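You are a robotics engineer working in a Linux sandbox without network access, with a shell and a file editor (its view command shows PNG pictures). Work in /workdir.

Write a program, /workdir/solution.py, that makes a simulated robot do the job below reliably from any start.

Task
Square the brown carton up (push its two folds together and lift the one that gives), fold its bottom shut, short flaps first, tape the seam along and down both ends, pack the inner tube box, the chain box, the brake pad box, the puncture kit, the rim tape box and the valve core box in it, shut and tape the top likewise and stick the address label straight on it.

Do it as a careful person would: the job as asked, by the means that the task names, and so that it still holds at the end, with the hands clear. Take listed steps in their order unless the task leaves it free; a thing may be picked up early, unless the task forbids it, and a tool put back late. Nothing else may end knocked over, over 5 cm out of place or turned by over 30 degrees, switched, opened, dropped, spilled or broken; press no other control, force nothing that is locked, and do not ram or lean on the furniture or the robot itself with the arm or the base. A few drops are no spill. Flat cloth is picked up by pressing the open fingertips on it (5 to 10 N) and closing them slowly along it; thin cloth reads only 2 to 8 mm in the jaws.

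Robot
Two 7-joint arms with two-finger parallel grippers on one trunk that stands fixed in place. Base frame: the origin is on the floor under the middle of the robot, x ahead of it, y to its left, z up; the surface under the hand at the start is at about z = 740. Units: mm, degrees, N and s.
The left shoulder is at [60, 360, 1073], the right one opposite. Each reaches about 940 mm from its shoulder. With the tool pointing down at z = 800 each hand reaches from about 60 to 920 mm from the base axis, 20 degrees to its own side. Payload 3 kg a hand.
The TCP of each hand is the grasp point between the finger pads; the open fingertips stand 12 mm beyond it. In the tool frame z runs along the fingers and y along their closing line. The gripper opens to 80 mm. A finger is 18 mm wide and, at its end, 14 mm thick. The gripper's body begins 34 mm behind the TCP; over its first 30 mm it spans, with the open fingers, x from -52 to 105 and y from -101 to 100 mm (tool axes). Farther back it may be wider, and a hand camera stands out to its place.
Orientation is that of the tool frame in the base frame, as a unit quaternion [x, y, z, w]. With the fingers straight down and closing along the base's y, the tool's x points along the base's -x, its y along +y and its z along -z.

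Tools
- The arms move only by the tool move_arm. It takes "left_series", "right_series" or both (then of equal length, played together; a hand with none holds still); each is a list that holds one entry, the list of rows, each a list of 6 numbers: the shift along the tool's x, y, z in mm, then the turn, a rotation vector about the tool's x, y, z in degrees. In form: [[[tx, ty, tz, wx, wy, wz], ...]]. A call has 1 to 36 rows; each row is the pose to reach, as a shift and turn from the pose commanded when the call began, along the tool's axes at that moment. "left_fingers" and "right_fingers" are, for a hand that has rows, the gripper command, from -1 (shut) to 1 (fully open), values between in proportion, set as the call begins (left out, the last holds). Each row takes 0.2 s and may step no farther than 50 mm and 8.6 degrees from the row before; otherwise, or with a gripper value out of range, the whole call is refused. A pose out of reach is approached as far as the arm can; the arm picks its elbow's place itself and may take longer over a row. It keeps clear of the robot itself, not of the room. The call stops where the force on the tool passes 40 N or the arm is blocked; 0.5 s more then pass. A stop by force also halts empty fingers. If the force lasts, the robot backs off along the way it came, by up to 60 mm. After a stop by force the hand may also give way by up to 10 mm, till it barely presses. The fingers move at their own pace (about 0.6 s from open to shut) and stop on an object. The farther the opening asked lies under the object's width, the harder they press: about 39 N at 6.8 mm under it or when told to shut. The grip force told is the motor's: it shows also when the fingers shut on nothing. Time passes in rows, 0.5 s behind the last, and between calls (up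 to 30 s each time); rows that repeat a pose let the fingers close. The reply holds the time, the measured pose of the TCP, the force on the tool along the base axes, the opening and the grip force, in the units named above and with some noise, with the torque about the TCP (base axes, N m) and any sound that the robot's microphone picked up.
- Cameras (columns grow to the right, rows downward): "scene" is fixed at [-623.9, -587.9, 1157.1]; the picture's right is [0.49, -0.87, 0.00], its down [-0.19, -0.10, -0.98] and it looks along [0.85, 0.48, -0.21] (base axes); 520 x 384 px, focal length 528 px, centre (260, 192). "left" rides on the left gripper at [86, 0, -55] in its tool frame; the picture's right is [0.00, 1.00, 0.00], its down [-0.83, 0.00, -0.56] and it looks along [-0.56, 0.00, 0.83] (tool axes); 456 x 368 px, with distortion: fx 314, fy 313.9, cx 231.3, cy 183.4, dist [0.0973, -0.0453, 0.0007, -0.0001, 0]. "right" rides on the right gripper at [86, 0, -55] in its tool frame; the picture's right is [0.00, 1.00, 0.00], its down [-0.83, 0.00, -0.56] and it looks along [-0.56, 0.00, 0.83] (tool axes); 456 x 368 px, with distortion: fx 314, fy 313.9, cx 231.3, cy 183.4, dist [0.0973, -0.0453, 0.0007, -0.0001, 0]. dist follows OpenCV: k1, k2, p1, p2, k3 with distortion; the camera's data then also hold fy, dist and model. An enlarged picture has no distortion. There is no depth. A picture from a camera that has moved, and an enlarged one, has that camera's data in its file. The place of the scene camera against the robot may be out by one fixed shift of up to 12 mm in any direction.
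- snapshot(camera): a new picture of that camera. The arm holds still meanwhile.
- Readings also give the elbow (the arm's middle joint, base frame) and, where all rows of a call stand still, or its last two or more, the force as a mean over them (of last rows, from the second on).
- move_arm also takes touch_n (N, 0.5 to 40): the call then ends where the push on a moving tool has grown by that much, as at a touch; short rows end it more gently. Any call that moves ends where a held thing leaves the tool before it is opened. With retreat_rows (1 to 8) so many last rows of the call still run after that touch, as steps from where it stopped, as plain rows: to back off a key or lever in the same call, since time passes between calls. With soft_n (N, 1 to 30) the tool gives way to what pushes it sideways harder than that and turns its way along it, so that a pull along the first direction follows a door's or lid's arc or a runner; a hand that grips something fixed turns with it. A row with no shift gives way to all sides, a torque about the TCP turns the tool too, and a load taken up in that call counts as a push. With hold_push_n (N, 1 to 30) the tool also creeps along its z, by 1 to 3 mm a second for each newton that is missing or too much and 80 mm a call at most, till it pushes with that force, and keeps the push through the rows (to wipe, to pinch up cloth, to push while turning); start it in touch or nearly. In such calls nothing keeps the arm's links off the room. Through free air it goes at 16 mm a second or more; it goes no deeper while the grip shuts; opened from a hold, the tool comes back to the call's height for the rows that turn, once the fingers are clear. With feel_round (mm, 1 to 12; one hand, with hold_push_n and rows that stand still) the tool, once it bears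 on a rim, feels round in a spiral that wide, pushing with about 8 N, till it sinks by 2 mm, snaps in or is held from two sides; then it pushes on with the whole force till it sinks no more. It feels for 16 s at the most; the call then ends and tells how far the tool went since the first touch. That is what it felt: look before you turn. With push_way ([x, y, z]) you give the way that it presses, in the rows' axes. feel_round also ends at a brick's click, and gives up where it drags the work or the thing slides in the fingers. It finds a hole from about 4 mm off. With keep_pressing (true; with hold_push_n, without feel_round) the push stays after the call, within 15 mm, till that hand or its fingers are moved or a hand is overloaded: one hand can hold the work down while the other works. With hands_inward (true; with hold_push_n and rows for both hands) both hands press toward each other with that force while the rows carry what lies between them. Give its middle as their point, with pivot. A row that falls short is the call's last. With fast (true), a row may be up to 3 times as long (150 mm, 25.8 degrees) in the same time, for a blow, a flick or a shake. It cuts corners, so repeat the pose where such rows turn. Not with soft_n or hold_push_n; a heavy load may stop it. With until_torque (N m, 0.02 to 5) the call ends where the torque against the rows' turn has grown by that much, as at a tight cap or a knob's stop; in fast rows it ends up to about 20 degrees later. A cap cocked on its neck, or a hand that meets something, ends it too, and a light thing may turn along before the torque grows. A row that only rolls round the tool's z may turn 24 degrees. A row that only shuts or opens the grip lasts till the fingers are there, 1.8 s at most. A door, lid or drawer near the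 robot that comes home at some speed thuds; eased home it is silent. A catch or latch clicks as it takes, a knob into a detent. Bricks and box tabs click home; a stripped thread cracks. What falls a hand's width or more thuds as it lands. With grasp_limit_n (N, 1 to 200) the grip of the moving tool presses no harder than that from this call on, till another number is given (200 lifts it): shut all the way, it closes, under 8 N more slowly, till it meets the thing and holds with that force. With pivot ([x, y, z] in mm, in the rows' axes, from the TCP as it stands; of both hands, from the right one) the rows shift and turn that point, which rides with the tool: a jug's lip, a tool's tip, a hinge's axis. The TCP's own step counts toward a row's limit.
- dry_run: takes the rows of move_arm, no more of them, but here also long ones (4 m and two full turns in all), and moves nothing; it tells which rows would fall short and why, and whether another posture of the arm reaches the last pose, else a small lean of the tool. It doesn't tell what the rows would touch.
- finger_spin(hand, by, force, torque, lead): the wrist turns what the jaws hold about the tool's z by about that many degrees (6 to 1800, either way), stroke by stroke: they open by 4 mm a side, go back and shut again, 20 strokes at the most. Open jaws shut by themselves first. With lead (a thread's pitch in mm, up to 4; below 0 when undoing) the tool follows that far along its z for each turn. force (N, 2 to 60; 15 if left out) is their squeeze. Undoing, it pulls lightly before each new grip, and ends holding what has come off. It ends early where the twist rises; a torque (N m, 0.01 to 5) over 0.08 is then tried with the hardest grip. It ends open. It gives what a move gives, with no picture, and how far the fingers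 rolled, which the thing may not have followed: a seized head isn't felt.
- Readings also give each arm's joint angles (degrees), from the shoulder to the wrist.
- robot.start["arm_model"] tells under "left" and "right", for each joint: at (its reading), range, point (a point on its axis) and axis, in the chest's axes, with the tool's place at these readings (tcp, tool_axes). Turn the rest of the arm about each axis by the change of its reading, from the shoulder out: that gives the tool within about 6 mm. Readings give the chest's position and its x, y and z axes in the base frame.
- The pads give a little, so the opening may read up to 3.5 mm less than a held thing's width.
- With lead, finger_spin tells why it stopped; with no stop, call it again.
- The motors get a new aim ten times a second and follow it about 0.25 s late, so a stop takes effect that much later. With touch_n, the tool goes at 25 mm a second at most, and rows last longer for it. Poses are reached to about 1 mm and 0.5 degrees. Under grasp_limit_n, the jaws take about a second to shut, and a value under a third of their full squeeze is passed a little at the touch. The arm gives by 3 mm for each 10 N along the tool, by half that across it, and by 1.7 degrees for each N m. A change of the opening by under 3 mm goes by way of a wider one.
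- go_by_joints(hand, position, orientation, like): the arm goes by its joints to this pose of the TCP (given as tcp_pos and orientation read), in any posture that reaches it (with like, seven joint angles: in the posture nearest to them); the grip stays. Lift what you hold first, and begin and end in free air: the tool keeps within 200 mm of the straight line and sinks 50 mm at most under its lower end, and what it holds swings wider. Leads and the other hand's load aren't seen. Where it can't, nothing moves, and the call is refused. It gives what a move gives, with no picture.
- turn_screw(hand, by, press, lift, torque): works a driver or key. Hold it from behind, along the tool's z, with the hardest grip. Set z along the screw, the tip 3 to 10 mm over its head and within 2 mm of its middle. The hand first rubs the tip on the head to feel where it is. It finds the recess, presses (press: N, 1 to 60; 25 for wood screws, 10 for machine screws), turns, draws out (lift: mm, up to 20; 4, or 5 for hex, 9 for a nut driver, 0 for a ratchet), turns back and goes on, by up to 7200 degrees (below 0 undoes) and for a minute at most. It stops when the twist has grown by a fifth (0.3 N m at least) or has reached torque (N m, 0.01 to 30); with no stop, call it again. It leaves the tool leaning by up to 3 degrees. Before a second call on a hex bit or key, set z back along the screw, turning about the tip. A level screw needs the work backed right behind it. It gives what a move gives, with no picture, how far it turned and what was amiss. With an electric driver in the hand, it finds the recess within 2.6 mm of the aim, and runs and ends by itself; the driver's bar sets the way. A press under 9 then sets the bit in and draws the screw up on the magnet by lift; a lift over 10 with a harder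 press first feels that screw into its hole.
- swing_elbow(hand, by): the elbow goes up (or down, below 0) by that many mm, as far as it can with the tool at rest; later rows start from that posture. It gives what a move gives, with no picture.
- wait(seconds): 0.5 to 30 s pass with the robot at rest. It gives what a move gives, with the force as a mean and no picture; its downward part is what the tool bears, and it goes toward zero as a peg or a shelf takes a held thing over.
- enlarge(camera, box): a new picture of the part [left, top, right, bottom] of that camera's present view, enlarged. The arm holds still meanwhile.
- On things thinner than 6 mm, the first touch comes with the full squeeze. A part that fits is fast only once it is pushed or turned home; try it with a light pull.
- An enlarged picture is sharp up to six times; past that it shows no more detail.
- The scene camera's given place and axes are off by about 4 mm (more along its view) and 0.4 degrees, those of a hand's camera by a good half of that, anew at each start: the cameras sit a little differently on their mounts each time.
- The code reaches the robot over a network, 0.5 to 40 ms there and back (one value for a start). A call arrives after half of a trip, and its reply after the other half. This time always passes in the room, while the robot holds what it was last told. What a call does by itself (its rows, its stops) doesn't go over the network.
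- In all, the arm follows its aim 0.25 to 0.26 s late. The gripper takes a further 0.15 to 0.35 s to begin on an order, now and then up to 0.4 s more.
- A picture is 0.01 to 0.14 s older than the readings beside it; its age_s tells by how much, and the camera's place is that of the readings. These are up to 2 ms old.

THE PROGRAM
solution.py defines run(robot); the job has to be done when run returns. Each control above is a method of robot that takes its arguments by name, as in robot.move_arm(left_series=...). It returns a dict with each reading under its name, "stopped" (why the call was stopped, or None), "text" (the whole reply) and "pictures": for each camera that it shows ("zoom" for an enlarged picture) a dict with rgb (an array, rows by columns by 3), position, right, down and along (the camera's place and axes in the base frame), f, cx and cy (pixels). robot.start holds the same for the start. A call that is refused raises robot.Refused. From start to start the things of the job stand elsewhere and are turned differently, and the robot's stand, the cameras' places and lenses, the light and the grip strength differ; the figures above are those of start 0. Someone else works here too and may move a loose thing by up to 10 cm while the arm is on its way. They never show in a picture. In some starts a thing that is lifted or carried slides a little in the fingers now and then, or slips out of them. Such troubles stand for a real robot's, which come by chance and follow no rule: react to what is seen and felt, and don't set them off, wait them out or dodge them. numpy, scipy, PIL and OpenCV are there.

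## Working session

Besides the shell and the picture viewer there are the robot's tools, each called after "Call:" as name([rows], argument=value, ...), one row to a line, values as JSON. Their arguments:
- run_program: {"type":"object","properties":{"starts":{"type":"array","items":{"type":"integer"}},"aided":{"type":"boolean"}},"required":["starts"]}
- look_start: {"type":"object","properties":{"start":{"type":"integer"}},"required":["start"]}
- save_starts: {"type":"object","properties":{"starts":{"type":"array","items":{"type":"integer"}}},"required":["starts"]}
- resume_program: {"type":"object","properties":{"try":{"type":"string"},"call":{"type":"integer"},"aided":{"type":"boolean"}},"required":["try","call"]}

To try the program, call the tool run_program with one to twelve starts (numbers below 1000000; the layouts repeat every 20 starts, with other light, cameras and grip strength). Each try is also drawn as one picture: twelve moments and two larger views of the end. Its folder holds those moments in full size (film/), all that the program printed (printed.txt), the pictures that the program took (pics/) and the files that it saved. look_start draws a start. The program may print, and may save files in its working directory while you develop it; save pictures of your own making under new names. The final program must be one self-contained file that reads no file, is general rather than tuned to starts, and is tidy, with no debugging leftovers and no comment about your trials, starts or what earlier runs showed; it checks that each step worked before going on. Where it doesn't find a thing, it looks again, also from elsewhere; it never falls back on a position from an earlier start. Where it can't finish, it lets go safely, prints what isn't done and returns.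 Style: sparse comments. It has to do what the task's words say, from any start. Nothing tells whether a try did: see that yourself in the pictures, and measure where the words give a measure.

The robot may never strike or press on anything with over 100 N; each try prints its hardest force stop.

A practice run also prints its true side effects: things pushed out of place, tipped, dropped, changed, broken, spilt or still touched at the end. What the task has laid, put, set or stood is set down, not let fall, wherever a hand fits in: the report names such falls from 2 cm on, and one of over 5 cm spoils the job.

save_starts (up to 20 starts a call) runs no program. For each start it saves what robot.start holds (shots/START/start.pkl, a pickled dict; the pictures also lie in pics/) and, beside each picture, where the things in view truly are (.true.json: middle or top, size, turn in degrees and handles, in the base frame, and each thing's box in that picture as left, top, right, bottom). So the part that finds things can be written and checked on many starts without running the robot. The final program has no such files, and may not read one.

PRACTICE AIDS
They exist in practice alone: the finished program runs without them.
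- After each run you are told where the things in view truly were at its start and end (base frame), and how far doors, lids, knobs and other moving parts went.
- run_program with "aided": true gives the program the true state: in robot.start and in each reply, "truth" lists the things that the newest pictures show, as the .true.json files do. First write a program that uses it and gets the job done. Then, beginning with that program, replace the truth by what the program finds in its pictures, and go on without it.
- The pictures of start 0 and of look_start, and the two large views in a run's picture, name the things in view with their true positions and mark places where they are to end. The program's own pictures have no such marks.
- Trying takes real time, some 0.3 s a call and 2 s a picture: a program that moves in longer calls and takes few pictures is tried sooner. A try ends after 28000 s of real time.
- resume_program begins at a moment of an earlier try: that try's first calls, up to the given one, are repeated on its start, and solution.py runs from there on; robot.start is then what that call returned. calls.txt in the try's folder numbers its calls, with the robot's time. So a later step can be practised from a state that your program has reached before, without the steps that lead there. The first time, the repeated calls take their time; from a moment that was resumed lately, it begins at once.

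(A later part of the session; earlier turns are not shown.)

View /workdir/tmp/m.png

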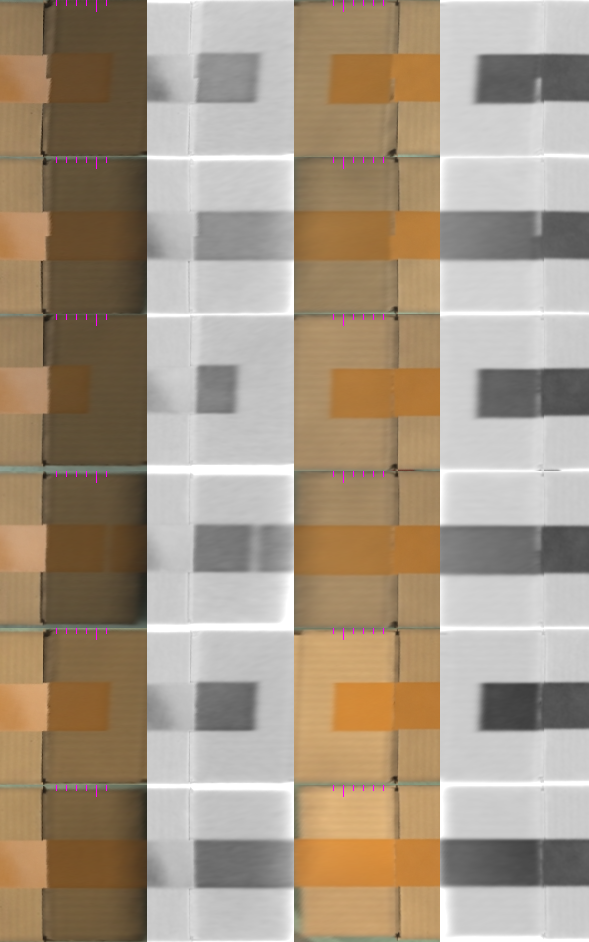

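```bash
cd /workdir; wc -l src/*.py; cat src/f_job.py
```

```text
  156 src/a_geom.py
  301 src/b_arm.py
  220 src/c_vision.py
  197 src/d_things.py
  191 src/e_poses.py
  772 src/f_job.py
   12 src/z_run.py
 1849 total


# ---------------------------------------------------------------- the job

SURVEY = (((440, 330), (440, -300)), ((680, 330), (680, -300)), ((680, 20), None), ((440, 20), None))
SPLAYED, SHUT = -66, 64
FOOT = wire(block((-113.5, 113.5), (-78.5, 78.5), (10,)), 14)
FLAT_MIDDLE = -75 * Y


def place_of(pose):
    return vec(*pose[0][:2], bearing(pose[1][:, 0]))


def hands_at(carton):
    """The hands that take the +y and the -y side of the flat or lying carton."""
    return HANDS if carton[1][1, 1] > -0.4 else HANDS[::-1]


def askew(carton, hands):
    return abs(wrap(place_of(carton)[2] + 180 * (hands != HANDS)))


def box_solid(p):
    return solid(spot(*p[:3]), (-p[3] / 2, p[3] / 2), (-p[4] / 2, p[4] / 2), (0, p[5]))


def feeder_solid(label):
    return solid(spot(*label), (-57, 85), (-60, 60), (0, 75))


def carton_solids(carton, rim, flaps):
    found = [solid(carton, (-114, 114), (-79, 79), (0, rim))]
    for (kind, side), a in zip(FLAPS, flaps):
        hinge, out, along, face = flap_frame(kind, side, rim, a)
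        half = 108 if kind == 'long' else 73
        flap = mul(carton, (hinge, np.column_stack([np.cross(along, face), along, face])))
        found.append(solid(flap, (-half, half), (0, 76), (0, 4)))
    return found


class Job:
    """What is known about the bench, and the steps. Each step looks before it acts and may be run again."""

    def __init__(self, robot):
        self.bot = Robot(robot)
        self.flat = self.tube = self.carton = self.gun = self.label = self.leaflet = self.edge = None
        self.rim, self.flaps = RIM_BOTTOM_UP, vec(0, 0, 0, 0)
        self.goods, self.fallen = {}, set()
        self.gun_home = self.handle = None
        self.troubled = 0  # how often the present step has failed
        self.clamped, self.held = False, {}  # held: by hand, the pose and opening with which its load is put back

    # ---- looking

    def scan(self, offset=(0, 0)):
        views = []
        for targets in SURVEY:
            poses = {hand: camera_pose(vec(*np.add(xy, offset), TABLE), -X, 14 + (xy[0] - 440) / 22, 495)
                     for hand, xy in zip(HANDS, targets) if xy}
            self.bot.travel(**poses, gaps=80)
            views += [self.bot.look(hand) for hand in poses]
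        return views

    def seek(self, what, finder, *sources):
        """What the finder makes of the first set of views in which it finds the thing."""
        for source in sources:
            found = finder(source())
            if found is not None:
                return found
        raise Failed(f'the {what} is not to be seen')

    def look_around(self, pose, height, turn=0, distance=430):
        """Pictures from both hands, one on each side of something of that height."""
        poses = [camera_pose(up(pose, height / 2)[0], side * heading(90 + turn), 36, distance) for side in (1, -1)]
        self.bot.travel(*poses, gaps=80)
        for hand in HANDS:
            self.bot.unwind(hand)
        return [self.bot.look(hand) for hand in HANDS]

    def around(self, pose, height):
        return [functools.partial(self.look_around, pose, height, *case) for case in ((0, 430), (-25, 480), (20, 480))]

    def see_flat(self):
        self.flat = spot(*self.seek('flat carton', lambda views: find_flat(views, self.flat[0][:2]),
                                    *self.around((apply(self.flat, FLAT_MIDDLE), None), 0), self.scan))

    def see_carton(self):
        p = self.seek('carton', lambda views: find_carton(views, self.rim, place_of(self.carton), self.flaps),
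                      *self.around(self.carton, self.rim + 40))
        self.carton, self.shear, self.flaps = spot(*p[:3]), p[3], p[4:]

    def is_free(self, p, name):
        """Whether a box could stand at p, given the other things on the bench."""
        return (p[0] > self.edge - 20 and np.linalg.norm(p[:2] - self.flat[0][:2]) < 620
                and clearance(vec(*p[:2], TABLE + 10)[None], self.solids(name, carton=True)) > 4)

    def close_in(self, what, hand, place, finder, grasp, height, gap):
        """Hovers over a loose thing until it is seen twice in one place, and returns that."""
        def hover(dz, opening):
            pose = grasp(place)
            over = up(pose, dz)
            while clearance(hand_points(over, opening), self.solids(what, carton=True)) < 0:
                over = up(over, 40)
            self.bot.travel(**{hand: over}, gaps=opening, then={hand: [pose]})
            return [self.bot.look(hand)]
        for looks in range(6):
            before, place = place, self.seek(what, lambda views: finder(views, place),
                                             lambda: hover(height, gap), lambda: hover(300, 80), self.scan)
            if looks and np.linalg.norm(place[:2] - before[:2]) < 6:
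                return place
        raise Failed(f'the {what} is not seen twice in one place')

    def survey(self):
        scans = [functools.cache(functools.partial(self.scan, offset)) for offset in ((0, 0), (-70, 90), (60, -70))]
        self.edge = find_edge(scans[0]())
        self.flat = spot(*self.seek('flat carton', find_flat, *scans))
        self.gun = self.seek('tape gun', find_gun, *scans)
        self.label = self.seek('address label', find_label, *scans)
        self.leaflet = find_leaflet(scans[0](), self.flat[0][:2] + (290, -40))
        self.goods = {}
        for name in sorted(GOODS, key=lambda name: (GOODS[name][1] is None, -GOODS[name][0][0])):
            self.goods[name] = self.seek(name, lambda views: find_box(views, name, lambda p: self.is_free(p, name)), *scans)

    # ---- planning

    def solids(self, but=None, carton=False):
        """The things that stand on the bench."""
        gun = spot(*self.gun, GUN_Z)
        found = [box_solid(p) for name, p in self.goods.items() if name != but]
        found.append(feeder_solid(self.label))
        if but != 'tape gun':
            found += [solid(gun, (-295, -163), (19, 41), (-30, 13)), solid(gun, (-70, 14), (-14, 22), (-30, 28)),
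                      solid(gun, (-175, -60), (15, 75), (-30, -26)), solid(gun, (-105, -105), (57, 57), (-30, 28), 52.5)]
        if self.leaflet is not None:
            found.append(solid(mul(spot(*self.leaflet), (0 * Z, rot(Y, 36))), (0, 200), (-230, 230), (0, 330)))
        if carton and self.carton is None:
            found.append(solid(self.flat, (-127, 127), (-260, 110), (0, 20)))
        elif carton:
            found += carton_solids(self.carton, self.rim, self.flaps)
        return found

    def best_place(self, places, work, hands=HANDS, more=lambda place: 0):
        """Of (cost, place) pairs, the place at which the hands reach the poses of `work` with the most room."""
        places, solids = sorted(places, key=lambda pair: pair[0])[:400], self.solids()
        strain = sum(self.bot.arm[hand].postures([mul(place, pose) for _, place in places for pose in poses])[1]
                     .reshape(len(places), -1).max(1) for hand, poses in zip(hands, work))
        points = np.vstack([hand_points(pose, 80) for poses in work for pose in poses])

        def troubles(place):
            yield crowding(apply(place, points), solids)
            yield more(place)
        return choose([(cost + extra, place) for (cost, place), extra in zip(places, strain)], troubles)[1]

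    def plan(self, now, yaws, work, more=lambda place: 0):
        """A free place on the bench for the standing carton, near `now`."""
        solids = self.solids()
        places = [spot(x, y, yaw) for x in np.arange(max(self.edge + 60, 380), 660, 22) for y in range(-132, 201, 22) for yaw in yaws]
        return self.best_place([(0.01 * np.linalg.norm(place[0] - now[0]) + crowding(apply(place, FOOT), solids, 20)
                                 + max(0, self.edge + 5 - apply(place, FOOT)[:, 0].min()) / 6, place) for place in places], work, more=more)

    def plan_drag(self):
        """The way along which to slide the flat carton so that the fingers get at its folds."""
        flat, solids, foot = self.flat, self.solids(), underside(0, 0)
        room = min(clearance(apply(flat, foot), solids), 10)

        def way(goal):
            return [between(flat, goal, k, FLAT_MIDDLE) for k in np.linspace(0, 1, 6)]

        def troubles(goal):
            yield max(0, self.edge + 30 - apply(goal, block((0,), (-260, 110), (0,)))[:, 0].min()) / 3
            yield from (max(0, room - clearance(apply(place, foot), solids)) ** 2 for place in way(goal)[::-1])
            yield self.plan_touch(goal)[0] + askew(goal, hands_at(flat)) / 12
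        moves = itertools.product(range(-60, 61, 20), range(-48, 49, 12), range(-18, 19, 6))
        return way(choose([(4 * any((dx, dy, turn)) + np.hypot(dx, dy) / 25 + abs(turn) / 15,
                            touch(apply(flat, FLAT_MIDDLE) + (dx, dy, 0), rot(Z, turn) @ flat[1], FLAT_MIDDLE))
                           for dx, dy, turn in moves], troubles)[1])

    def plan_tube(self, touches):
        """Where the carton is to lie once it is squared."""
        flat, solids, foot = self.flat, self.solids(), underside(90, 0)
        places = [mul(flat, spot(dx, dy, turn, 0)) for dx in range(-150, 151, 25) for dy in range(-175, -24, 25) for turn in range(-63, 64, 9)]
        places = [(np.linalg.norm(place[0] - apply(flat, -80 * Y)) / 60 + angle(place[1].T @ flat[1]) / 40 + askew(place, hands_at(flat)) / 12
                   + crowding(apply(place, foot), solids)
                   + max(0, self.edge + 70 - place[0][0]) / 3, place) for place in places]
        work = joined(both(on_fold, (*touches, *LOWERING[0]), (*touches, *LOWERING[-1])), both(on_tube, (-18, (-30, -30))))
        passing = [(a, np.vstack([underside(a, tip), *(hand_points(on_fold(side, *touches, a, tip, 0), 50 - 30 * side) for side in (1, -1))]))
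                   for a, tip, _ in OPENING[10::3]]
        return self.best_place(places, work, hands_at(flat),
                               lambda place: max(crowding(apply(sliding(flat, place, a), points), solids, 8) for a, points in passing))

    def plan_touch(self, flat):
        """The cost of, and the place and twist for, the fingers at the folds of the flat carton."""
        solids = self.solids()

        def crowded(touches):
            for side, gap, weight in ((-1, 80, 0.5), (1, 40, 0.25)):
                yield crowding(hand_points(mul(flat, on_fold(side, *touches, 2, 0, -6)), gap), solids, 10) * weight
        return choose([(abs(x + 10) / 30 + abs(twist) / 15, (x, twist)) for x in (-40, -25, -10, 15, 40) for twist in (-50, -25, 0, 25, 50)], crowded)

    def station(self):
        """The place at which the long flaps are folded and the seam is taped."""
        rim = self.rim
        work = joined(both(on_end, (-20, rim - 27, 15)), both(on_long, (rim, min(self.flaps[2:]), 0, 30), (rim, 90)),
                      [[on_seam(rim, 0), beside_seam(rim, 0)],
                       [taping(rim, *case) for case in ((150, 63, 0), (140, -52, 0), (-127, -60, 56), (-160, 83, 20))]])
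        hand = hand_points(self.gun_grasp(self.gun), 55)
        gun = apply(mul(taping(rim, 145, -52, 0), inv(GUN_GRIP)), np.vstack([disc(0, 0, 15, (-28, 28)), disc(-105, 57, 53, (-28, 28))]))
        solids = self.solids()

        def more(place):
            return (crowding(hand, [solid(place, (-114, 114), (-79, 79), (0, rim + 60))], 20) + crowding(apply(place, gun), solids)
                    + abs(bearing(place[1][:, 0]) - 36) / 8)
        return self.plan(self.carton, range(18, 55, 6), work, more)

    # ---- taking and leaving things

    def squeeze(self):
        """The force with which the hands press toward each other."""
        bot = self.bot
        return (bot.force('left') - bot.force('right')) @ unit(bot.aim['left'][0] - bot.aim['right'][0]) / 2

    def clamp(self, carton, grip, later, hands=HANDS, gap=80, lift=0):
        """Takes the carton between both hands with grip(side, press), and returns their poses in its frame."""
        def at(press, dz=0):
            return dict(zip(hands, carried(both(grip, (press,)), up(carton, dz))))
        self.bot.travel(**{hand: poses[0] for hand, poses in at(-18).items()}, gaps=gap,
                        then=dict(zip(hands, carried(both(grip, (2,)), carton, *later))))
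        press, dz = 2, 0
        while press < 16:
            self.bot.move(**at(press, dz), step=8, hold=2)
            self.clamped = self.squeeze() > 4
            if self.squeeze() < 11:
                press += (13.5 - self.squeeze()) / 3.2
            elif dz < lift:
                dz = lift
            else:
                return both(grip, (press,))
        raise Failed('the hands do not get hold of the carton')

    def bear(self, *ways, **options):
        """Moves the hands that hold the carton."""
        self.bot.move(*ways, **options)
        if self.squeeze() < 2.5:
            self.clamped = False
            raise Failed('the carton has slipped out of the hands')

    def set_down(self, place, held, clear):
        self.bot.move(*carried(held, up(place, 7)), step=20)
        self.bot.move(*carried(held, place), step=3, hold=1)
        self.clamped = False
        self.bot.move(*carried(clear, place), step=7)

    def drag(self, way):
        """Slides the flat carton with the fingertips pressed on it."""
        bot, hands = self.bot, hands_at(self.flat)

        def on(presses, *places):
            return {hand: [mul(place, on_flat(side, press)) for place in places] for hand, side, press in zip(hands, (1, -1), presses)}
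        presses = np.zeros(2)
        bot.travel(**{hand: poses[0] for hand, poses in on(presses - 25, self.flat).items()}, gaps=80, then=on(presses, *way))
        for _ in range(3):
            bot.move(**on(presses, self.flat), step=6, hold=2)
            presses += [(6 - bot.force(hand)[2]) / 3.3 for hand in hands]
        bot.move(**on(presses, *way), step=10, turn=3, hold=1)
        self.flat = way[-1]
        bot.move(**on(presses - 30, self.flat), step=15)

    def carry(self, goal):
        def grip(side, press):
            return on_end(side, press, self.rim - 27, 15)
        way = [between(self.carton, goal, k) for k in np.linspace(0, 1, 8)]
        lift = 7 if clearance(np.vstack([apply(place, FOOT) for place in way]), self.solids()) > 8 else 68
        held = self.clamp(self.carton, grip, [up(way[4], lift), goal])
        self.bear(*carried(held, *(up(place, lift) for place in way)), step=20)
        self.carton = goal
        self.set_down(goal, held, both(grip, (-20,)))

    def sweep(self, pose, cases, **options):
        self.bot.move(*carried(both(pose, *cases), self.carton), **options)

    def start_at(self, pose, first, last, gap):
        begins, ends = zip(*carried(both(pose, first, last), self.carton))
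        self.bot.travel(*begins, gaps=gap, then={hand: [end] for hand, end in zip(HANDS, ends)})
< truncated lines 294-511 >
...ts head.
        tipped = [mul(up((head[0], head[1] @ rot(Y, a)), 2 + a / 10), mul(inv(head), grasp)) for a in (1, 3, *range(6, 43, 4))]
        bot.move(right=tipped + eased(tipped[-1], (grasp[0] + 300 * Z, head[1] @ rot(Y, 55) @ head[1].T @ grasp[1]), 10))

    def droop(self):
        """How far the gun has turned between the fingers since it was picked up."""
        edge = handle_edge(self.bot.look('right'), self.bot.pose('right'))
        droop = 0.85 * np.degrees(np.arctan2(self.handle[2] - edge[2], edge[0]))
        if abs(droop) > 13:
            raise Failed('the tape gun has turned in the fingers')
        return droop

    def put_gun_back(self):
        bot = self.bot
        if self.gun_home is None:
            return
        self.stand_by()
        if 'right' not in self.held and self.gun is not self.gun_home:
            self.take_gun()
        if 'right' in self.held:
            place, opening = self.held['right']
            bot.move(right=eased(bot.aim['right'], up(place, 300), 18) + eased(up(place, 300), up(place, 50), 16))
            self.put('right', place, opening, touch_n=6)
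        self.gun_home = None

    def hold_flaps(self):
        """Presses both long flaps flat with the left hand, closing the fingers so that they don't slide."""
        bot, begin = self.bot, np.clip(min(self.flaps[2:]) - 2, 34, 50)
        r = (35 + 3.5 * cos(begin)) / sin(begin)
        bot.travel(left=mul(self.carton, on_seam(self.rim, 80)), gaps=80)
        for a in (begin, 54, 65, 77):
            dz = r * cos(a) + 3.5 * sin(a) - 3.5 - 1.5 * (a > begin)
            bot.move(left=mul(self.carton, on_seam(self.rim, dz)), gaps=2 * (75 - r * sin(a) + 3.5 * cos(a)))
        bot.move(left=mul(self.carton, on_seam(self.rim, -6)), gaps=2 * (75 - r), step=3, hold=2)

    def lay_tape(self):
        """Rolls the tape up the far end, along the seam and down the near end, and cuts it there."""
        bot, rim, carton = self.bot, self.rim, self.carton
        bot.move(right=eased(bot.aim['right'], mul(carton, shift(taping(rim, 160, 63, 0), -70 * Y)), 20))
        self.hold_flaps()
        roller = Roller(bot, carton, rim, self.droop())
        roller.go(150, 30, 0, step=25)
        roller.go(142, -38, 0, step=25)
        roller.go(131, -38, 0)
        # The tape sticks from about 4 N on, and little more than that turns the handle in the fingers.
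        roller.follow((0, 0), 0, 6, lambda x, z: roller.feeds or roller.presses(4.4, 1.1))
        roller.follow((0, 0), 8, 4.5, lambda x, z: z > -9)
        if not roller.feeds:
            raise Failed('the tape does not stick')
        wall = min(roller.at[0], 118)
        roller.follow((0, 90), 4, 4.5, lambda x, z: x < wall - 16)
        roller.follow((90, 90), 9, 8, lambda x, z: x < wall - 36)
        aside = vec(-40, 110, rim + 83), lean(heading(45), 20)
        bot.move(left=[up(bot.aim['left'], 60), mul(carton, aside), mul(carton, beside_seam(rim, 40))])
        bot.move(left=[mul(carton, beside_seam(rim, dz)) for dz in (8, 4, 1, -2, -7)], gaps=50, step=12, hold=1)
        for x, tilt in ((40, 0), (0, 10), (-35, 25), (-65, 42), (-90, 56)):
            roller.advance(roller.at[0] - x, 8, tilt, step=8)
        roller.advance(5, 6)
        top = roller.at[1]
        roller.follow((90, 180), 5, 5, lambda x, z: z < top - 6)
        # The gun's head would hook on the rim of the wall, so it passes that with a gap.
        wall = roller.at[0]
        for x, z in ((wall - 10, top - 12), (wall - 10, top - 32), (wall - 1, top - 32)):
            roller.go(x, z, 56, step=8)
        roller.normal = 180
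        roller.follow((180, 180), 0, 6, lambda x, z: roller.presses(4.6, 0.5))
        roller.follow((180, 180), 7, 5.5, lambda x, z: z < top - 64)
        for tilt in range(48, 19, -4):
            roller.advance(0, 5, tilt, turn=2)
            if bot.heard('snap') or np.linalg.norm(roller.push) > 13:
                break
        roller.go(*roller.at - (25, 0), roller.tilt, step=5)
        roller.go(-165, 83, 20, step=15)
        bot.move(left=up(bot.aim['left'], 80))

    def tape(self):
        """Tapes the seam; a strip that turns out incomplete gets another one over it."""
        if min(self.flaps[2:]) < 33:
            self.fold_longs()
        if min(self.flaps[2:]) < SHUT or not self.is_taped():
            if self.troubled:
                self.to_station()
            self.take_gun()
            self.lay_tape()
            self.flaps[:] = 90
            self.put_gun_back()
            if not self.is_taped():
                raise Failed('the tape does not run along the seam and down both ends')
        self.put_gun_back()
        self.see_carton()
        if min(self.flaps[2:]) < SHUT:
            raise Failed('the tape does not hold the flaps shut')

    def is_taped(self):
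        views = self.look_around(self.carton, self.rim, place_of(self.carton)[2] - 78, 400)
        return tape_contrast(views, self.carton, self.rim) > 0.1

    def turn_over(self):
        """Turns the carton upright, and sets it down where the goods can be reached beside its open flaps."""
        rim, stay = RIM_UPRIGHT, (0 * Z, np.eye(3))
        if self.rim == rim:
            return

        def turning(k, press=-15):
            carton, tilt = flipping(stay, stay, k)
            return carried(both(on_end, (press, END_GRIP, tilt)), up(carton, {0: END_GRIP - 190, 1: -11 - END_GRIP}.get(k, 0)))
        self.carry(self.plan(self.carton, range(78, 103, 12), joined(both(on_end, (-20, self.rim - 27, 15)), turning(0), turning(0.5))))
        self.see_carton()
        work = joined(turning(1), both(in_flap, ('long', 0, 12), ('long', 115), ('short', 0, 12), ('short', 120)), both(on_short, (rim, SPLAYED, 0, 20), (rim, 135)),
                      [[box_release(name, size) for name, (size, _) in GOODS.items()][::2], []])
        grasps = [self.grasps(name, p) for name, p in self.goods.items()]

        def in_the_way(place):
            solids = carton_solids(place, rim, [SPLAYED - 6] * 4)
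            return sum(choose(options, lambda option: [crowding(option[1], solids, 25)])[0] for options in grasps) / 2
        goal = self.plan(self.carton, range(66, 103, 12), work, in_the_way)
        held = self.clamp(self.carton, lambda side, press: on_end(side, press, END_GRIP, 54), [])
        press = 113.5 - apply(held[0][0], (-9, 0, 12))[0]
        way = [carried(both(on_end, (press, END_GRIP, tilt)), carton)
               for carton, tilt in (flipping(self.carton, goal, k) for k in np.linspace(0, 1, 25))]
        self.bear(*joined(*way), turn=6)
        self.carton, self.rim, self.flaps, self.bot.above = goal, rim, vec(0, 0, 0, 0), TABLE + 205
        self.set_down(mul(goal, (178 * Z, rot(X, 180))), *(both(on_end, (p, END_GRIP, 116)) for p in (press, -25)))
        self.see_carton()

    def splay(self):
        """Bends the top flaps outward, out of the way of the hand."""
        for kind, end in (('long', 115), ('short', 120)):
            self.start_at(in_flap, (kind, 0, 12), (kind, end), 26)
            self.sweep(in_flap, [(kind, a) for a in (*range(0, end, 10), end)], step=12, hold=2)
            self.sweep(in_flap, [(kind, a) for a in range(end, 40, -15)], step=25)
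        self.flaps[:] = SPLAYED
        self.see_carton()
        if max(self.flaps) > -45:
            raise Failed('the top flaps do not stay open')

    def grasps(self, name, p):
        """The ways to take a box, as (cost, (pose, points that the hand passes)), the carton left aside."""
        size, solids, arm = p[3:], self.solids(name), self.bot.arm['left']
        cases = list(itertools.product((0, 90, 180, 270) if size[0] == size[1] else (90, 270), (0, -8, 8, -15, 15)))
        poses = [mul((vec(*p[:2], TABLE + size[2] / 2), rot(Z, p[2] + turn) @ rot(Y, roll)), box_grasp(name, size)) for turn, roll in cases]
        strain = arm.strain([up(pose, dz) for pose in poses for dz in (0, 70)]).reshape(-1, 2).max(1)
        points = [np.vstack([hand_points(up(pose, dz), size[1] + 14) for dz in (0, 30, 60, 90)]) for pose in poses]
        return [(abs(roll) / 4 + more + crowding(option[1], solids, 8), option) for (_, roll), more, option in zip(cases, strain, zip(poses, points))]

    def plan_grasp(self, name, p):
        solids, arm = carton_solids(self.carton, self.rim, self.flaps), self.bot.arm['left']
        twist = arm.split(mul(self.carton, box_release(name, p[3:])))[2]
        return choose(self.grasps(name, p), lambda option: [crowding(option[1], solids), abs(arm.split(option[0])[2] - twist) / 200])[1][0]

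    def pack(self, name):
        bot, fallen = self.bot, name in self.fallen
        if np.linalg.norm(bot.aim['right'][0] - PARKED['right'][0]) > 20:
            bot.travel(right=PARKED['right'])
        try:
            p = self.close_in(name, 'left', self.goods[name], lambda views, near: find_box(views, name, lambda q: self.is_free(q, name), near, fallen),
                              functools.partial(self.plan_grasp, name), 150 if fallen else 45, min(80, self.goods[name][4] + 16))
        except Failed:
            # What slipped over the open carton and is nowhere on the bench has fallen into it.
            if not fallen or bot.reply['stopped'] or np.linalg.norm(self.goods[name][:2] - self.carton[0][:2]) > 190:
                raise
        else:
            self.goods[name] = p
            grasp = self.plan_grasp(name, p)
            self.reach(name, 'left', grasp, p[4] + 18)
            self.grip(name, 'left', p[4] - 1, p[4] + 18)
            self.held['left'] = grasp, p[4] + 18
            self.put('left', mul(self.carton, box_release(name, p[3:])), p[4] + 8, 45)
        del self.goods[name]

    def take_label(self):
        bot = self.bot

        def over_label(distance):
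            bot.travel(right=camera_pose(vec(*self.label[:2], LABEL_Z), -X, 25, distance), gaps=80)
            return [bot.look('right')]
        self.label = self.seek('address label', lambda views: find_label(views, self.label), lambda: over_label(260), lambda: over_label(400))
        end = mul(spot(*self.label, LABEL_Z), (-57 * X, np.eye(3)))

        def peel(slant, *cases):
            return [mul(end, on_label((x, 0, z), slant)) for x, z in cases]

        def strain(slant):
            way = peel(slant, (45, 90), (-8, 23), (14, 3))
            return bot.arm['right'].follow(bot.arm['right'].descend(way[:1], [LABEL_GRIP_SEED])[0], way)
        slant = choose([(0, 45), (12, 36)], strain)[1]
        bot.go('right', peel(slant, (45, 90))[0], LABEL_GRIP_SEED)
        bot.move(right=peel(slant, (-8, 23), (-4, 3), (14, 3)), gaps=44, step=15)
        for x, z, gap in ((14, 3, 24), (16, 9, 14), (19, 17, 8), (27, 28, 7), (29, 31, 0)):
            bot.move(right=peel(slant, (x, z)), gaps=gap, hold=2)
        bot.move(right=peel(slant, (28, 43), (40, 73), (60, 113), (60, 220)), step=10)
        return slant

    def stick_label(self):
        """Lays the label along the seam, its far end first, and presses it down all along."""
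        bot, carton, top = self.bot, self.carton, RIM_UPRIGHT + 3.5

        def lay(*cases):
            return [mul(carton, on_label((x, -33, top + z), slant, curl)) for x, z, curl in cases]

        def press(x, dz):
            return mul(carton, rest(lean(Y, 50), -19, 19, vec(x, -22, top + dz), Z))
        slant = self.take_label()
        bot.travel(left=mul(carton, (vec(37, 150, 210), lean(Y, 50))), gaps=10)
        bot.move(right=lay((13, 170, 52), (13, 100, 52)), step=25)
        bot.move(right=lay((13, 87, 52), (-11, 68, 54), (-24, 44, 58), (-28, 31, 58)), step=5, hold=1)
        bot.move(left=[mul(carton, (vec(37, 80, 170), lean(Y, 50))), press(37, 15)])
        bot.move(left=press(37, -4), step=3, hold=1)
        bot.move(gaps={'right': 26}, hold=2)
        bot.move(right=shift(bot.aim['right'], carton[1] @ (-20, -60, 2)), step=4)
        bot.move(left=press(37, 60), right=up(bot.aim['right'], 150))

    def rub_label(self):
        views = self.look_around(self.carton, self.rim)
        p = find_label(views, place_of(self.carton), TABLE + RIM_UPRIGHT + 3.5)
        if p is None:
            raise Failed('the label is not to be seen on the carton')
        label = spot(*p[:2], place_of(self.carton)[2], TABLE + RIM_UPRIGHT + 3.5)

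        def dab(x, *heights):
            return [mul(label, rest(lean(Y, 0), -19, 19, vec(x, 0, dz), Z)) for dz in heights]
        self.bot.travel(*dab(36, 40), PARKED['right'], gaps=10)
        for x in (36, 0, -36):
            self.bot.move(left=dab(x, 12, 6, 3, 1, -1, -4), step=12, hold=1)
            self.bot.move(left=dab(x, 12), step=8)
        self.see_carton()
        if abs(wrap(p[2] - place_of(self.carton)[2], 90)) > 8:
            raise Failed('the label is crooked')

    def recover(self, trouble):
        """Notes where a dropped thing has to be looked for, frees the hands and looks at the carton again."""
        if isinstance(trouble, Dropped):
            hand = 'left' if 'left hand' in str(trouble) else 'right'
            below = self.bot.pose(hand)
            if self.held.pop(hand, None) and hand == 'right':
                self.gun = vec(*mul(below, inv(GUN_GRIP))[0][:2], self.gun[2])
            elif hand == 'left':
                name = next(name for name in GOODS if name in self.goods)
                self.goods[name][:2] = below[0][:2]
                self.fallen.add(name)
        self.let_go()
        if self.carton is not None:
            self.see_carton()
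        elif self.tube is not None:
            with contextlib.suppress(Failed):
                self.see_tube()

    def attempt(self, name, step, tries=5):
        trouble = None
        for self.troubled in range(tries):
            try:
                if trouble:
                    self.recover(trouble)
                return step()
            except Failed as new:
                trouble = new
                print(f'{name}: {trouble}')
        with contextlib.suppress(Failed):
            self.recover(trouble)
        raise trouble

    def steps(self):
        return [('find the things', self.survey), ('square the carton', self.square), ('stand it bottom up', self.stand_up),
                ('fold the short bottom flaps', self.fold_shorts), ('move it within reach of the tape gun', self.to_station),
                ('fold the long bottom flaps', self.fold_longs), ('tape the bottom', self.tape),
                ('turn it upright', self.turn_over), ('open the top flaps', self.splay),
                *((f'pack the {name}', functools.partial(self.pack, name)) for name in GOODS),
                ('look at the carton', self.see_carton),
                ('fold the short top flaps', self.fold_shorts), ('move it within reach of the tape gun', self.to_station),
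                ('fold the long top flaps', self.fold_longs), ('tape the top', self.tape),
                ('stick the label on', self.stick_label), ('press the label down', self.rub_label)]
```

```bash
cd /workdir; sed -n 290,515p src/f_job.py
```

```text
        if bot.pose(hand)[0][2] > grasp[0][2] + 6:
            raise Failed(f'the fingers do not get round the {what}')

    def grip(self, what, hand, width, opening):
        self.bot.move(gaps={hand: 0}, hold=5)
        if abs(self.bot.gap(hand) - width) > 4.5:
            self.bot.move(gaps={hand: opening}, hold=3)
            raise Failed(f'the {what} is not in the hand')

    def put(self, hand, pose, opening, leeway=np.inf, touch_n=3.5):
        """Lowers what the hand holds until it touches, and leaves it there."""
        bot = self.bot
        bot.travel(**{hand: up(pose, 50)}, then={hand: [pose]})
        bot.move(**{hand: up(pose, -10)}, step=4, touch_n=touch_n)
        if bot.pose(hand)[0][2] - pose[0][2] > leeway:
            raise Failed('something is in the way')
        bot.move(gaps={hand: opening}, hold=3)
        del self.held[hand]
        bot.move(**{hand: up(bot.aim[hand], 110)}, step=30)

    def let_go(self):
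        """Sets down what the hands hold and draws them back from the work."""
        bot = self.bot
        for hand in HANDS:
            bot.settle(hand)
        if self.clamped:
            self.clamped = False
            bot.move(*(up(bot.aim[hand], -200) for hand in HANDS), step=5, touch_n=6)
            apart = 22 * unit(bot.aim['left'][0] - bot.aim['right'][0])
            bot.move(shift(bot.aim['left'], apart), shift(bot.aim['right'], -apart), step=8)
        back = [shift(pose, -20 * pose[1][:, 2] * (hand not in self.held)) for hand, pose in bot.aim.items()]
        levels = bot.above + 40, bot.above + (200 if 'right' in self.held else 40)
        for hand, pose, z in zip(HANDS[::-1], back[::-1], levels[::-1]):
            with contextlib.suppress(Short):
                bot.move(**{hand: [pose, at_height(pose, max(pose[0][2], z))]}, step=20)
        if 'left' in self.held:
            self.put('left', *self.held['left'])
        if 'right' in self.held:
            self.put_gun_back()

    # ---- the steps

    def plan_clamp(self, tube):
        """The cost and the rolls of the two hands for taking the lying carton by its ends."""
        solids, plans = self.solids(), []
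        for hand, side in zip(hands_at(tube), (1, -1)):
            def troubles(roll):
                pose = mul(tube, on_tube(side, -18, (roll, roll)))
                yield crowding(hand_points(pose, 72), solids)
                yield self.bot.arm[hand].strain([pose])[0]
            plans.append(choose([(abs(roll + 35) / 6, roll) for roll in (-35, -25, -15, -45)], troubles))
        costs, rolls = zip(*plans)
        return sum(costs), rolls

    def square(self):
        """Pushes the two folds together, lifts the one that gives, and presses past square so that it stays."""
        if self.tube is not None:
            p = find_tube(self.look_around(self.tube, 157), place_of(self.tube))
            if p is not None and abs(p[3]) < 35:
                self.tube, self.shear = spot(*p[:3]), p[3]
                return
            self.tube = None
        self.see_flat()
        way = self.plan_drag()
        if not is_near(way[-1], self.flat, 5, 3):
            self.drag(way)
            self.see_flat()
        bot, flat, hands = self.bot, self.flat, hands_at(self.flat)
        touches = self.plan_touch(flat)[1]
        tube = self.plan_tube(touches)

        def folds(*cases, slid=0):
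            return {hand: [mul(sliding(flat, tube, case[0] + 90 * slid), on_fold(side, *touches, *case)) for case in cases]
                    for hand, side in zip(hands, (1, -1))}
        opening, lowering = folds(*OPENING), folds(*LOWERING, slid=1)
        # Coming from over the carton, the fingers can't land on something that lies beside a fold.
        bot.travel(**{hand: poses[0] for hand, poses in folds((2, 0, 12, 60)).items()}, gaps=dict(zip(hands, (40, 80))),
                   then={hand: opening[hand][::3] + lowering[hand] for hand in hands})
        seen, share = fit([(v, v.card, flat_model) for v in map(bot.look, HANDS)], place_of(flat), (15, 15, 10))
        if share < 0.3 or np.linalg.norm(seen[:2] - flat[0][:2]) > 12:
            raise Failed('the flat carton has been moved')
        bot.move(**folds((2, 0, 12, 14), (2, 0, -7, 14), (2, 0, -7, 8)), step=12)
        bot.move(**folds((2, 0, -7)), step=4, hold=1)
        bot.move(**folds((2, 0, 7)), step=2, hold=2)
        if min(side * bot.force(hand) @ flat[1][:, 1] for hand, side in zip(hands, (1, -1))) < 4:
            raise Failed('the fingers do not bear on the two folds')
        self.tube, bot.above = tube, TABLE + 190
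        bot.move(**opening, step=10, hold=2)
        bot.move(**lowering, step=10, hold=2)
        plus, minus = folds((92, 5, -10), (92, 5, -12, 8), (92, 5, -70, 50), slid=1).values()
        bot.move(**dict(zip(hands, (plus[0], minus[1]))), step=4)
        bot.move(**dict(zip(hands, (up(plus[0], 100), minus[2]))))
        self.see_tube()
        if abs(self.shear) > 35:
            raise Failed('the carton does not stay open')

    def see_tube(self):
        p = self.seek('squared carton', lambda views: find_tube(views, place_of(self.tube)), *self.around(self.tube, 157))
        self.tube, self.shear = spot(*p[:3]), p[3]

    def tube_at(self, height, aside=0):
        return mul(self.tube, ((height * sin(self.shear) + aside) * Y, np.eye(3)))

    def make_room(self):
        """Pushes the lying carton aside where a hand could not get at its end."""
        foot = wire(block((-125, 125), (-114, 114), (10,)), 20)

        def troubles(aside):
            yield crowding(apply(self.tube_at(0, aside), foot), self.solids(), 5)
            yield self.plan_clamp(self.tube_at(TUBE_GRIP, aside))[0]
        aside = choose([(8 * (aside != 0) + abs(aside) / 15, aside) for aside in range(-80, 81, 20)], troubles)[1]
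        if aside:
            side = -np.sign(aside)
            hand = hands_at(self.tube)[int(side < 0)]
            push = [mul(self.tube_at(130), touch(vec(0, side * (113.5 - press), 130), lean(side * Y, 22), (-9, 0, 12)))
                    for press in (-25, abs(aside), abs(aside) - 25)]
            self.bot.travel(**{hand: push[0]}, gaps=72, then={hand: push})
            self.bot.move(**{hand: push}, step=8)
            self.tube = self.tube_at(0, aside)
            self.see_tube()

    def stand_up(self):
        """Stands the tube on its top flaps."""
        if self.carton is not None:
            return
        self.make_room()
        tube = self.tube_at(TUBE_GRIP)
        hands, rolls = hands_at(tube), self.plan_clamp(tube)[1]
        order = 1 if hands == HANDS else -1
        standing = mul((0 * Z, rot(Z, 90 - 90 * order)), TUBE_STANDING)
        work = joined(carried(both(on_tube, (-15, rolls)), standing)[::order], both(on_short, (self.rim, 0), (self.rim, 170)),
                      both(on_end, (-20, self.rim - 27, 15)))
        goal = self.plan(tube, range(72, 97, 8), work)
        grip = TUBE_GRIP * Z, np.eye(3)
        ends = mul(tube, grip), mul(mul(goal, standing), grip)
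        way = [mul(at_height(between(*ends, k), TABLE + 215), inv(grip)) for k in np.linspace(0, 1, 13)]
        held = self.clamp(tube, lambda side, press: on_tube(side, press, rolls), [*way[::4], mul(goal, standing)], hands, 72, 20)[::order]
        self.bot.above = TABLE + 280
        self.bear(*carried(held, *way), step=25, turn=5)
        self.carton = goal
        self.set_down(mul(goal, standing), held, both(on_tube, (-20, rolls))[::order])
        self.see_carton()

    def fold_shorts(self):
        """Bends both short flaps in so far that they stay down."""
        rim, end = self.rim, 170 if self.rim == RIM_BOTTOM_UP else 135
        begin = round(min(self.flaps[:2])) if min(self.flaps[:2]) < -15 else 0
        self.start_at(on_short, (rim, begin, 0, 20), (rim, end), 80)
        self.sweep(on_short, [(rim, a) for a in (*range(begin, 0, 8), *range(5, end, 10), end)], step=10, hold=2)
        self.sweep(on_short, [(rim, a) for a in range(end, 69, -15)], step=20)
        self.flaps[:2] = 90 if rim == RIM_BOTTOM_UP else 70
        self.see_carton()
        if min(self.flaps[:2]) < 50:
            raise Failed('the short flaps do not stay down')

    def to_station(self):
        goal = self.station()
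        if not is_near(goal, self.carton, 20, 5):
            self.carry(goal)
            self.see_carton()

    def fold_longs(self):
        """Folds both long flaps over the short ones; they spring back about half way."""
        bot, rim, carton = self.bot, self.rim, self.carton
        begin = [round(a) if a < -15 else 0 for a in self.flaps[2:]]

        def arc(side, a):
            return [mul(carton, on_long(side, rim, b)) for b in (*range(a, 0, 8), *range(0, 91, 10))]
        if self.flaps[2] > -35 or self.flaps[3] > 15:
            self.start_at(on_long, (rim, min(begin), 0, 20), (rim, 90), 60)
            bot.move(arc(1, min(begin)), arc(-1, min(begin)), step=10, hold=2)
        else:
            # The goods keep the short flaps from being bent far in, so one hand holds them down at first.
            bot.travel(mul(carton, on_shorts(40)), mul(carton, on_long(-1, rim, begin[1], 0, 30)), gaps={'left': 80, 'right': 60},
                       then={'left': arc(1, begin[0])[::4], 'right': arc(-1, begin[0])[::4]})
            bot.move(left=mul(carton, on_shorts(-4)), step=12, hold=1)
            bot.move(right=arc(-1, begin[1]) + [mul(carton, on_long(-1, rim, 90, -3.5))], step=10, hold=2)
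            beside = mul(carton, on_long(1, rim, begin[0], 0, 30))
            bot.move(left=[mul(carton, on_shorts(90)), up(beside, 100), beside], gaps=60)
            bot.move(left=arc(1, begin[0]), step=10, hold=2)
        # A crease that was bent outward before needs longer to set.
        self.sweep(on_long, [(rim, 90, -3.5)], hold=2 if rim == RIM_BOTTOM_UP else 30)
        self.sweep(on_long, [(rim, 70), (rim, 50), (rim, 30), (rim, 30, 20)], step=15)
        self.flaps[2:] = 42
        self.see_carton()
        if min(self.flaps[2:]) < 28:
            raise Failed('the long flaps do not stay in')

    def gun_grasp(self, p):
        """The hand on the gun's handle, rolled so far that its body clears the label feeder."""
        options = [(roll / 4, mul(spot(*p, GUN_Z), (GUN_GRIP[0], rot(X, -roll) @ GUN_GRIP[1]))) for roll in (4, 8, 12, 16)]
        return choose(options, lambda pose: [crowding(hand_points(pose, 55), [feeder_solid(self.label)], 6)])[1]

    def stand_by(self):
        self.bot.travel(left=camera_pose(up(self.carton, 100)[0], Y, 36, 430))

    def take_gun(self):
        bot = self.bot
        self.stand_by()
        self.gun = self.close_in('tape gun', 'right', self.gun, find_gun, self.gun_grasp, 110, 50)
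        if self.gun_home is None:
            self.gun_home = self.gun
        grasp, head = self.gun_grasp(self.gun), mul(spot(*self.gun), (12 * X, np.eye(3)))
        self.reach('tape gun', 'right', shift(grasp, -9 * head[1][:, 0]), 50)
        # With a finger set against the tape roll, the handle does not twist so easily.
        bot.move(gaps={'right': 30}, hold=2)
        bot.move(right=shift(grasp, 4 * head[1][:, 0]), step=5)
        self.grip('tape gun', 'right', 22.5, 50)
        grasp, head = (shift(pose, 4 * head[1][:, 0]) for pose in (grasp, head))
        self.gun = self.gun_home
        self.held['right'] = self.gun_grasp(self.gun_home), 55
        self.handle = handle_edge(bot.look('right'), bot.pose('right'))
        # Held level, the gun would droop between the fingers, so it is first tipped up on its head.
        tipped = [mul(up((head[0], head[1] @ rot(Y, a)), 2 + a / 10), mul(inv(head), grasp)) for a in (1, 3, *range(6, 43, 4))]
        bot.move(right=tipped + eased(tipped[-1], (grasp[0] + 300 * Z, head[1] @ rot(Y, 55) @ head[1].T @ grasp[1]), 10))

    def droop(self):
        """How far the gun has turned between the fingers since it was picked up."""
        edge = handle_edge(self.bot.look('right'), self.bot.pose('right'))
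        droop = 0.85 * np.degrees(np.arctan2(self.handle[2] - edge[2], edge[0]))
        if abs(droop) > 13:
            raise Failed('the tape gun has turned in the fingers')
        return droop

    def put_gun_back(self):
        bot = self.bot
```

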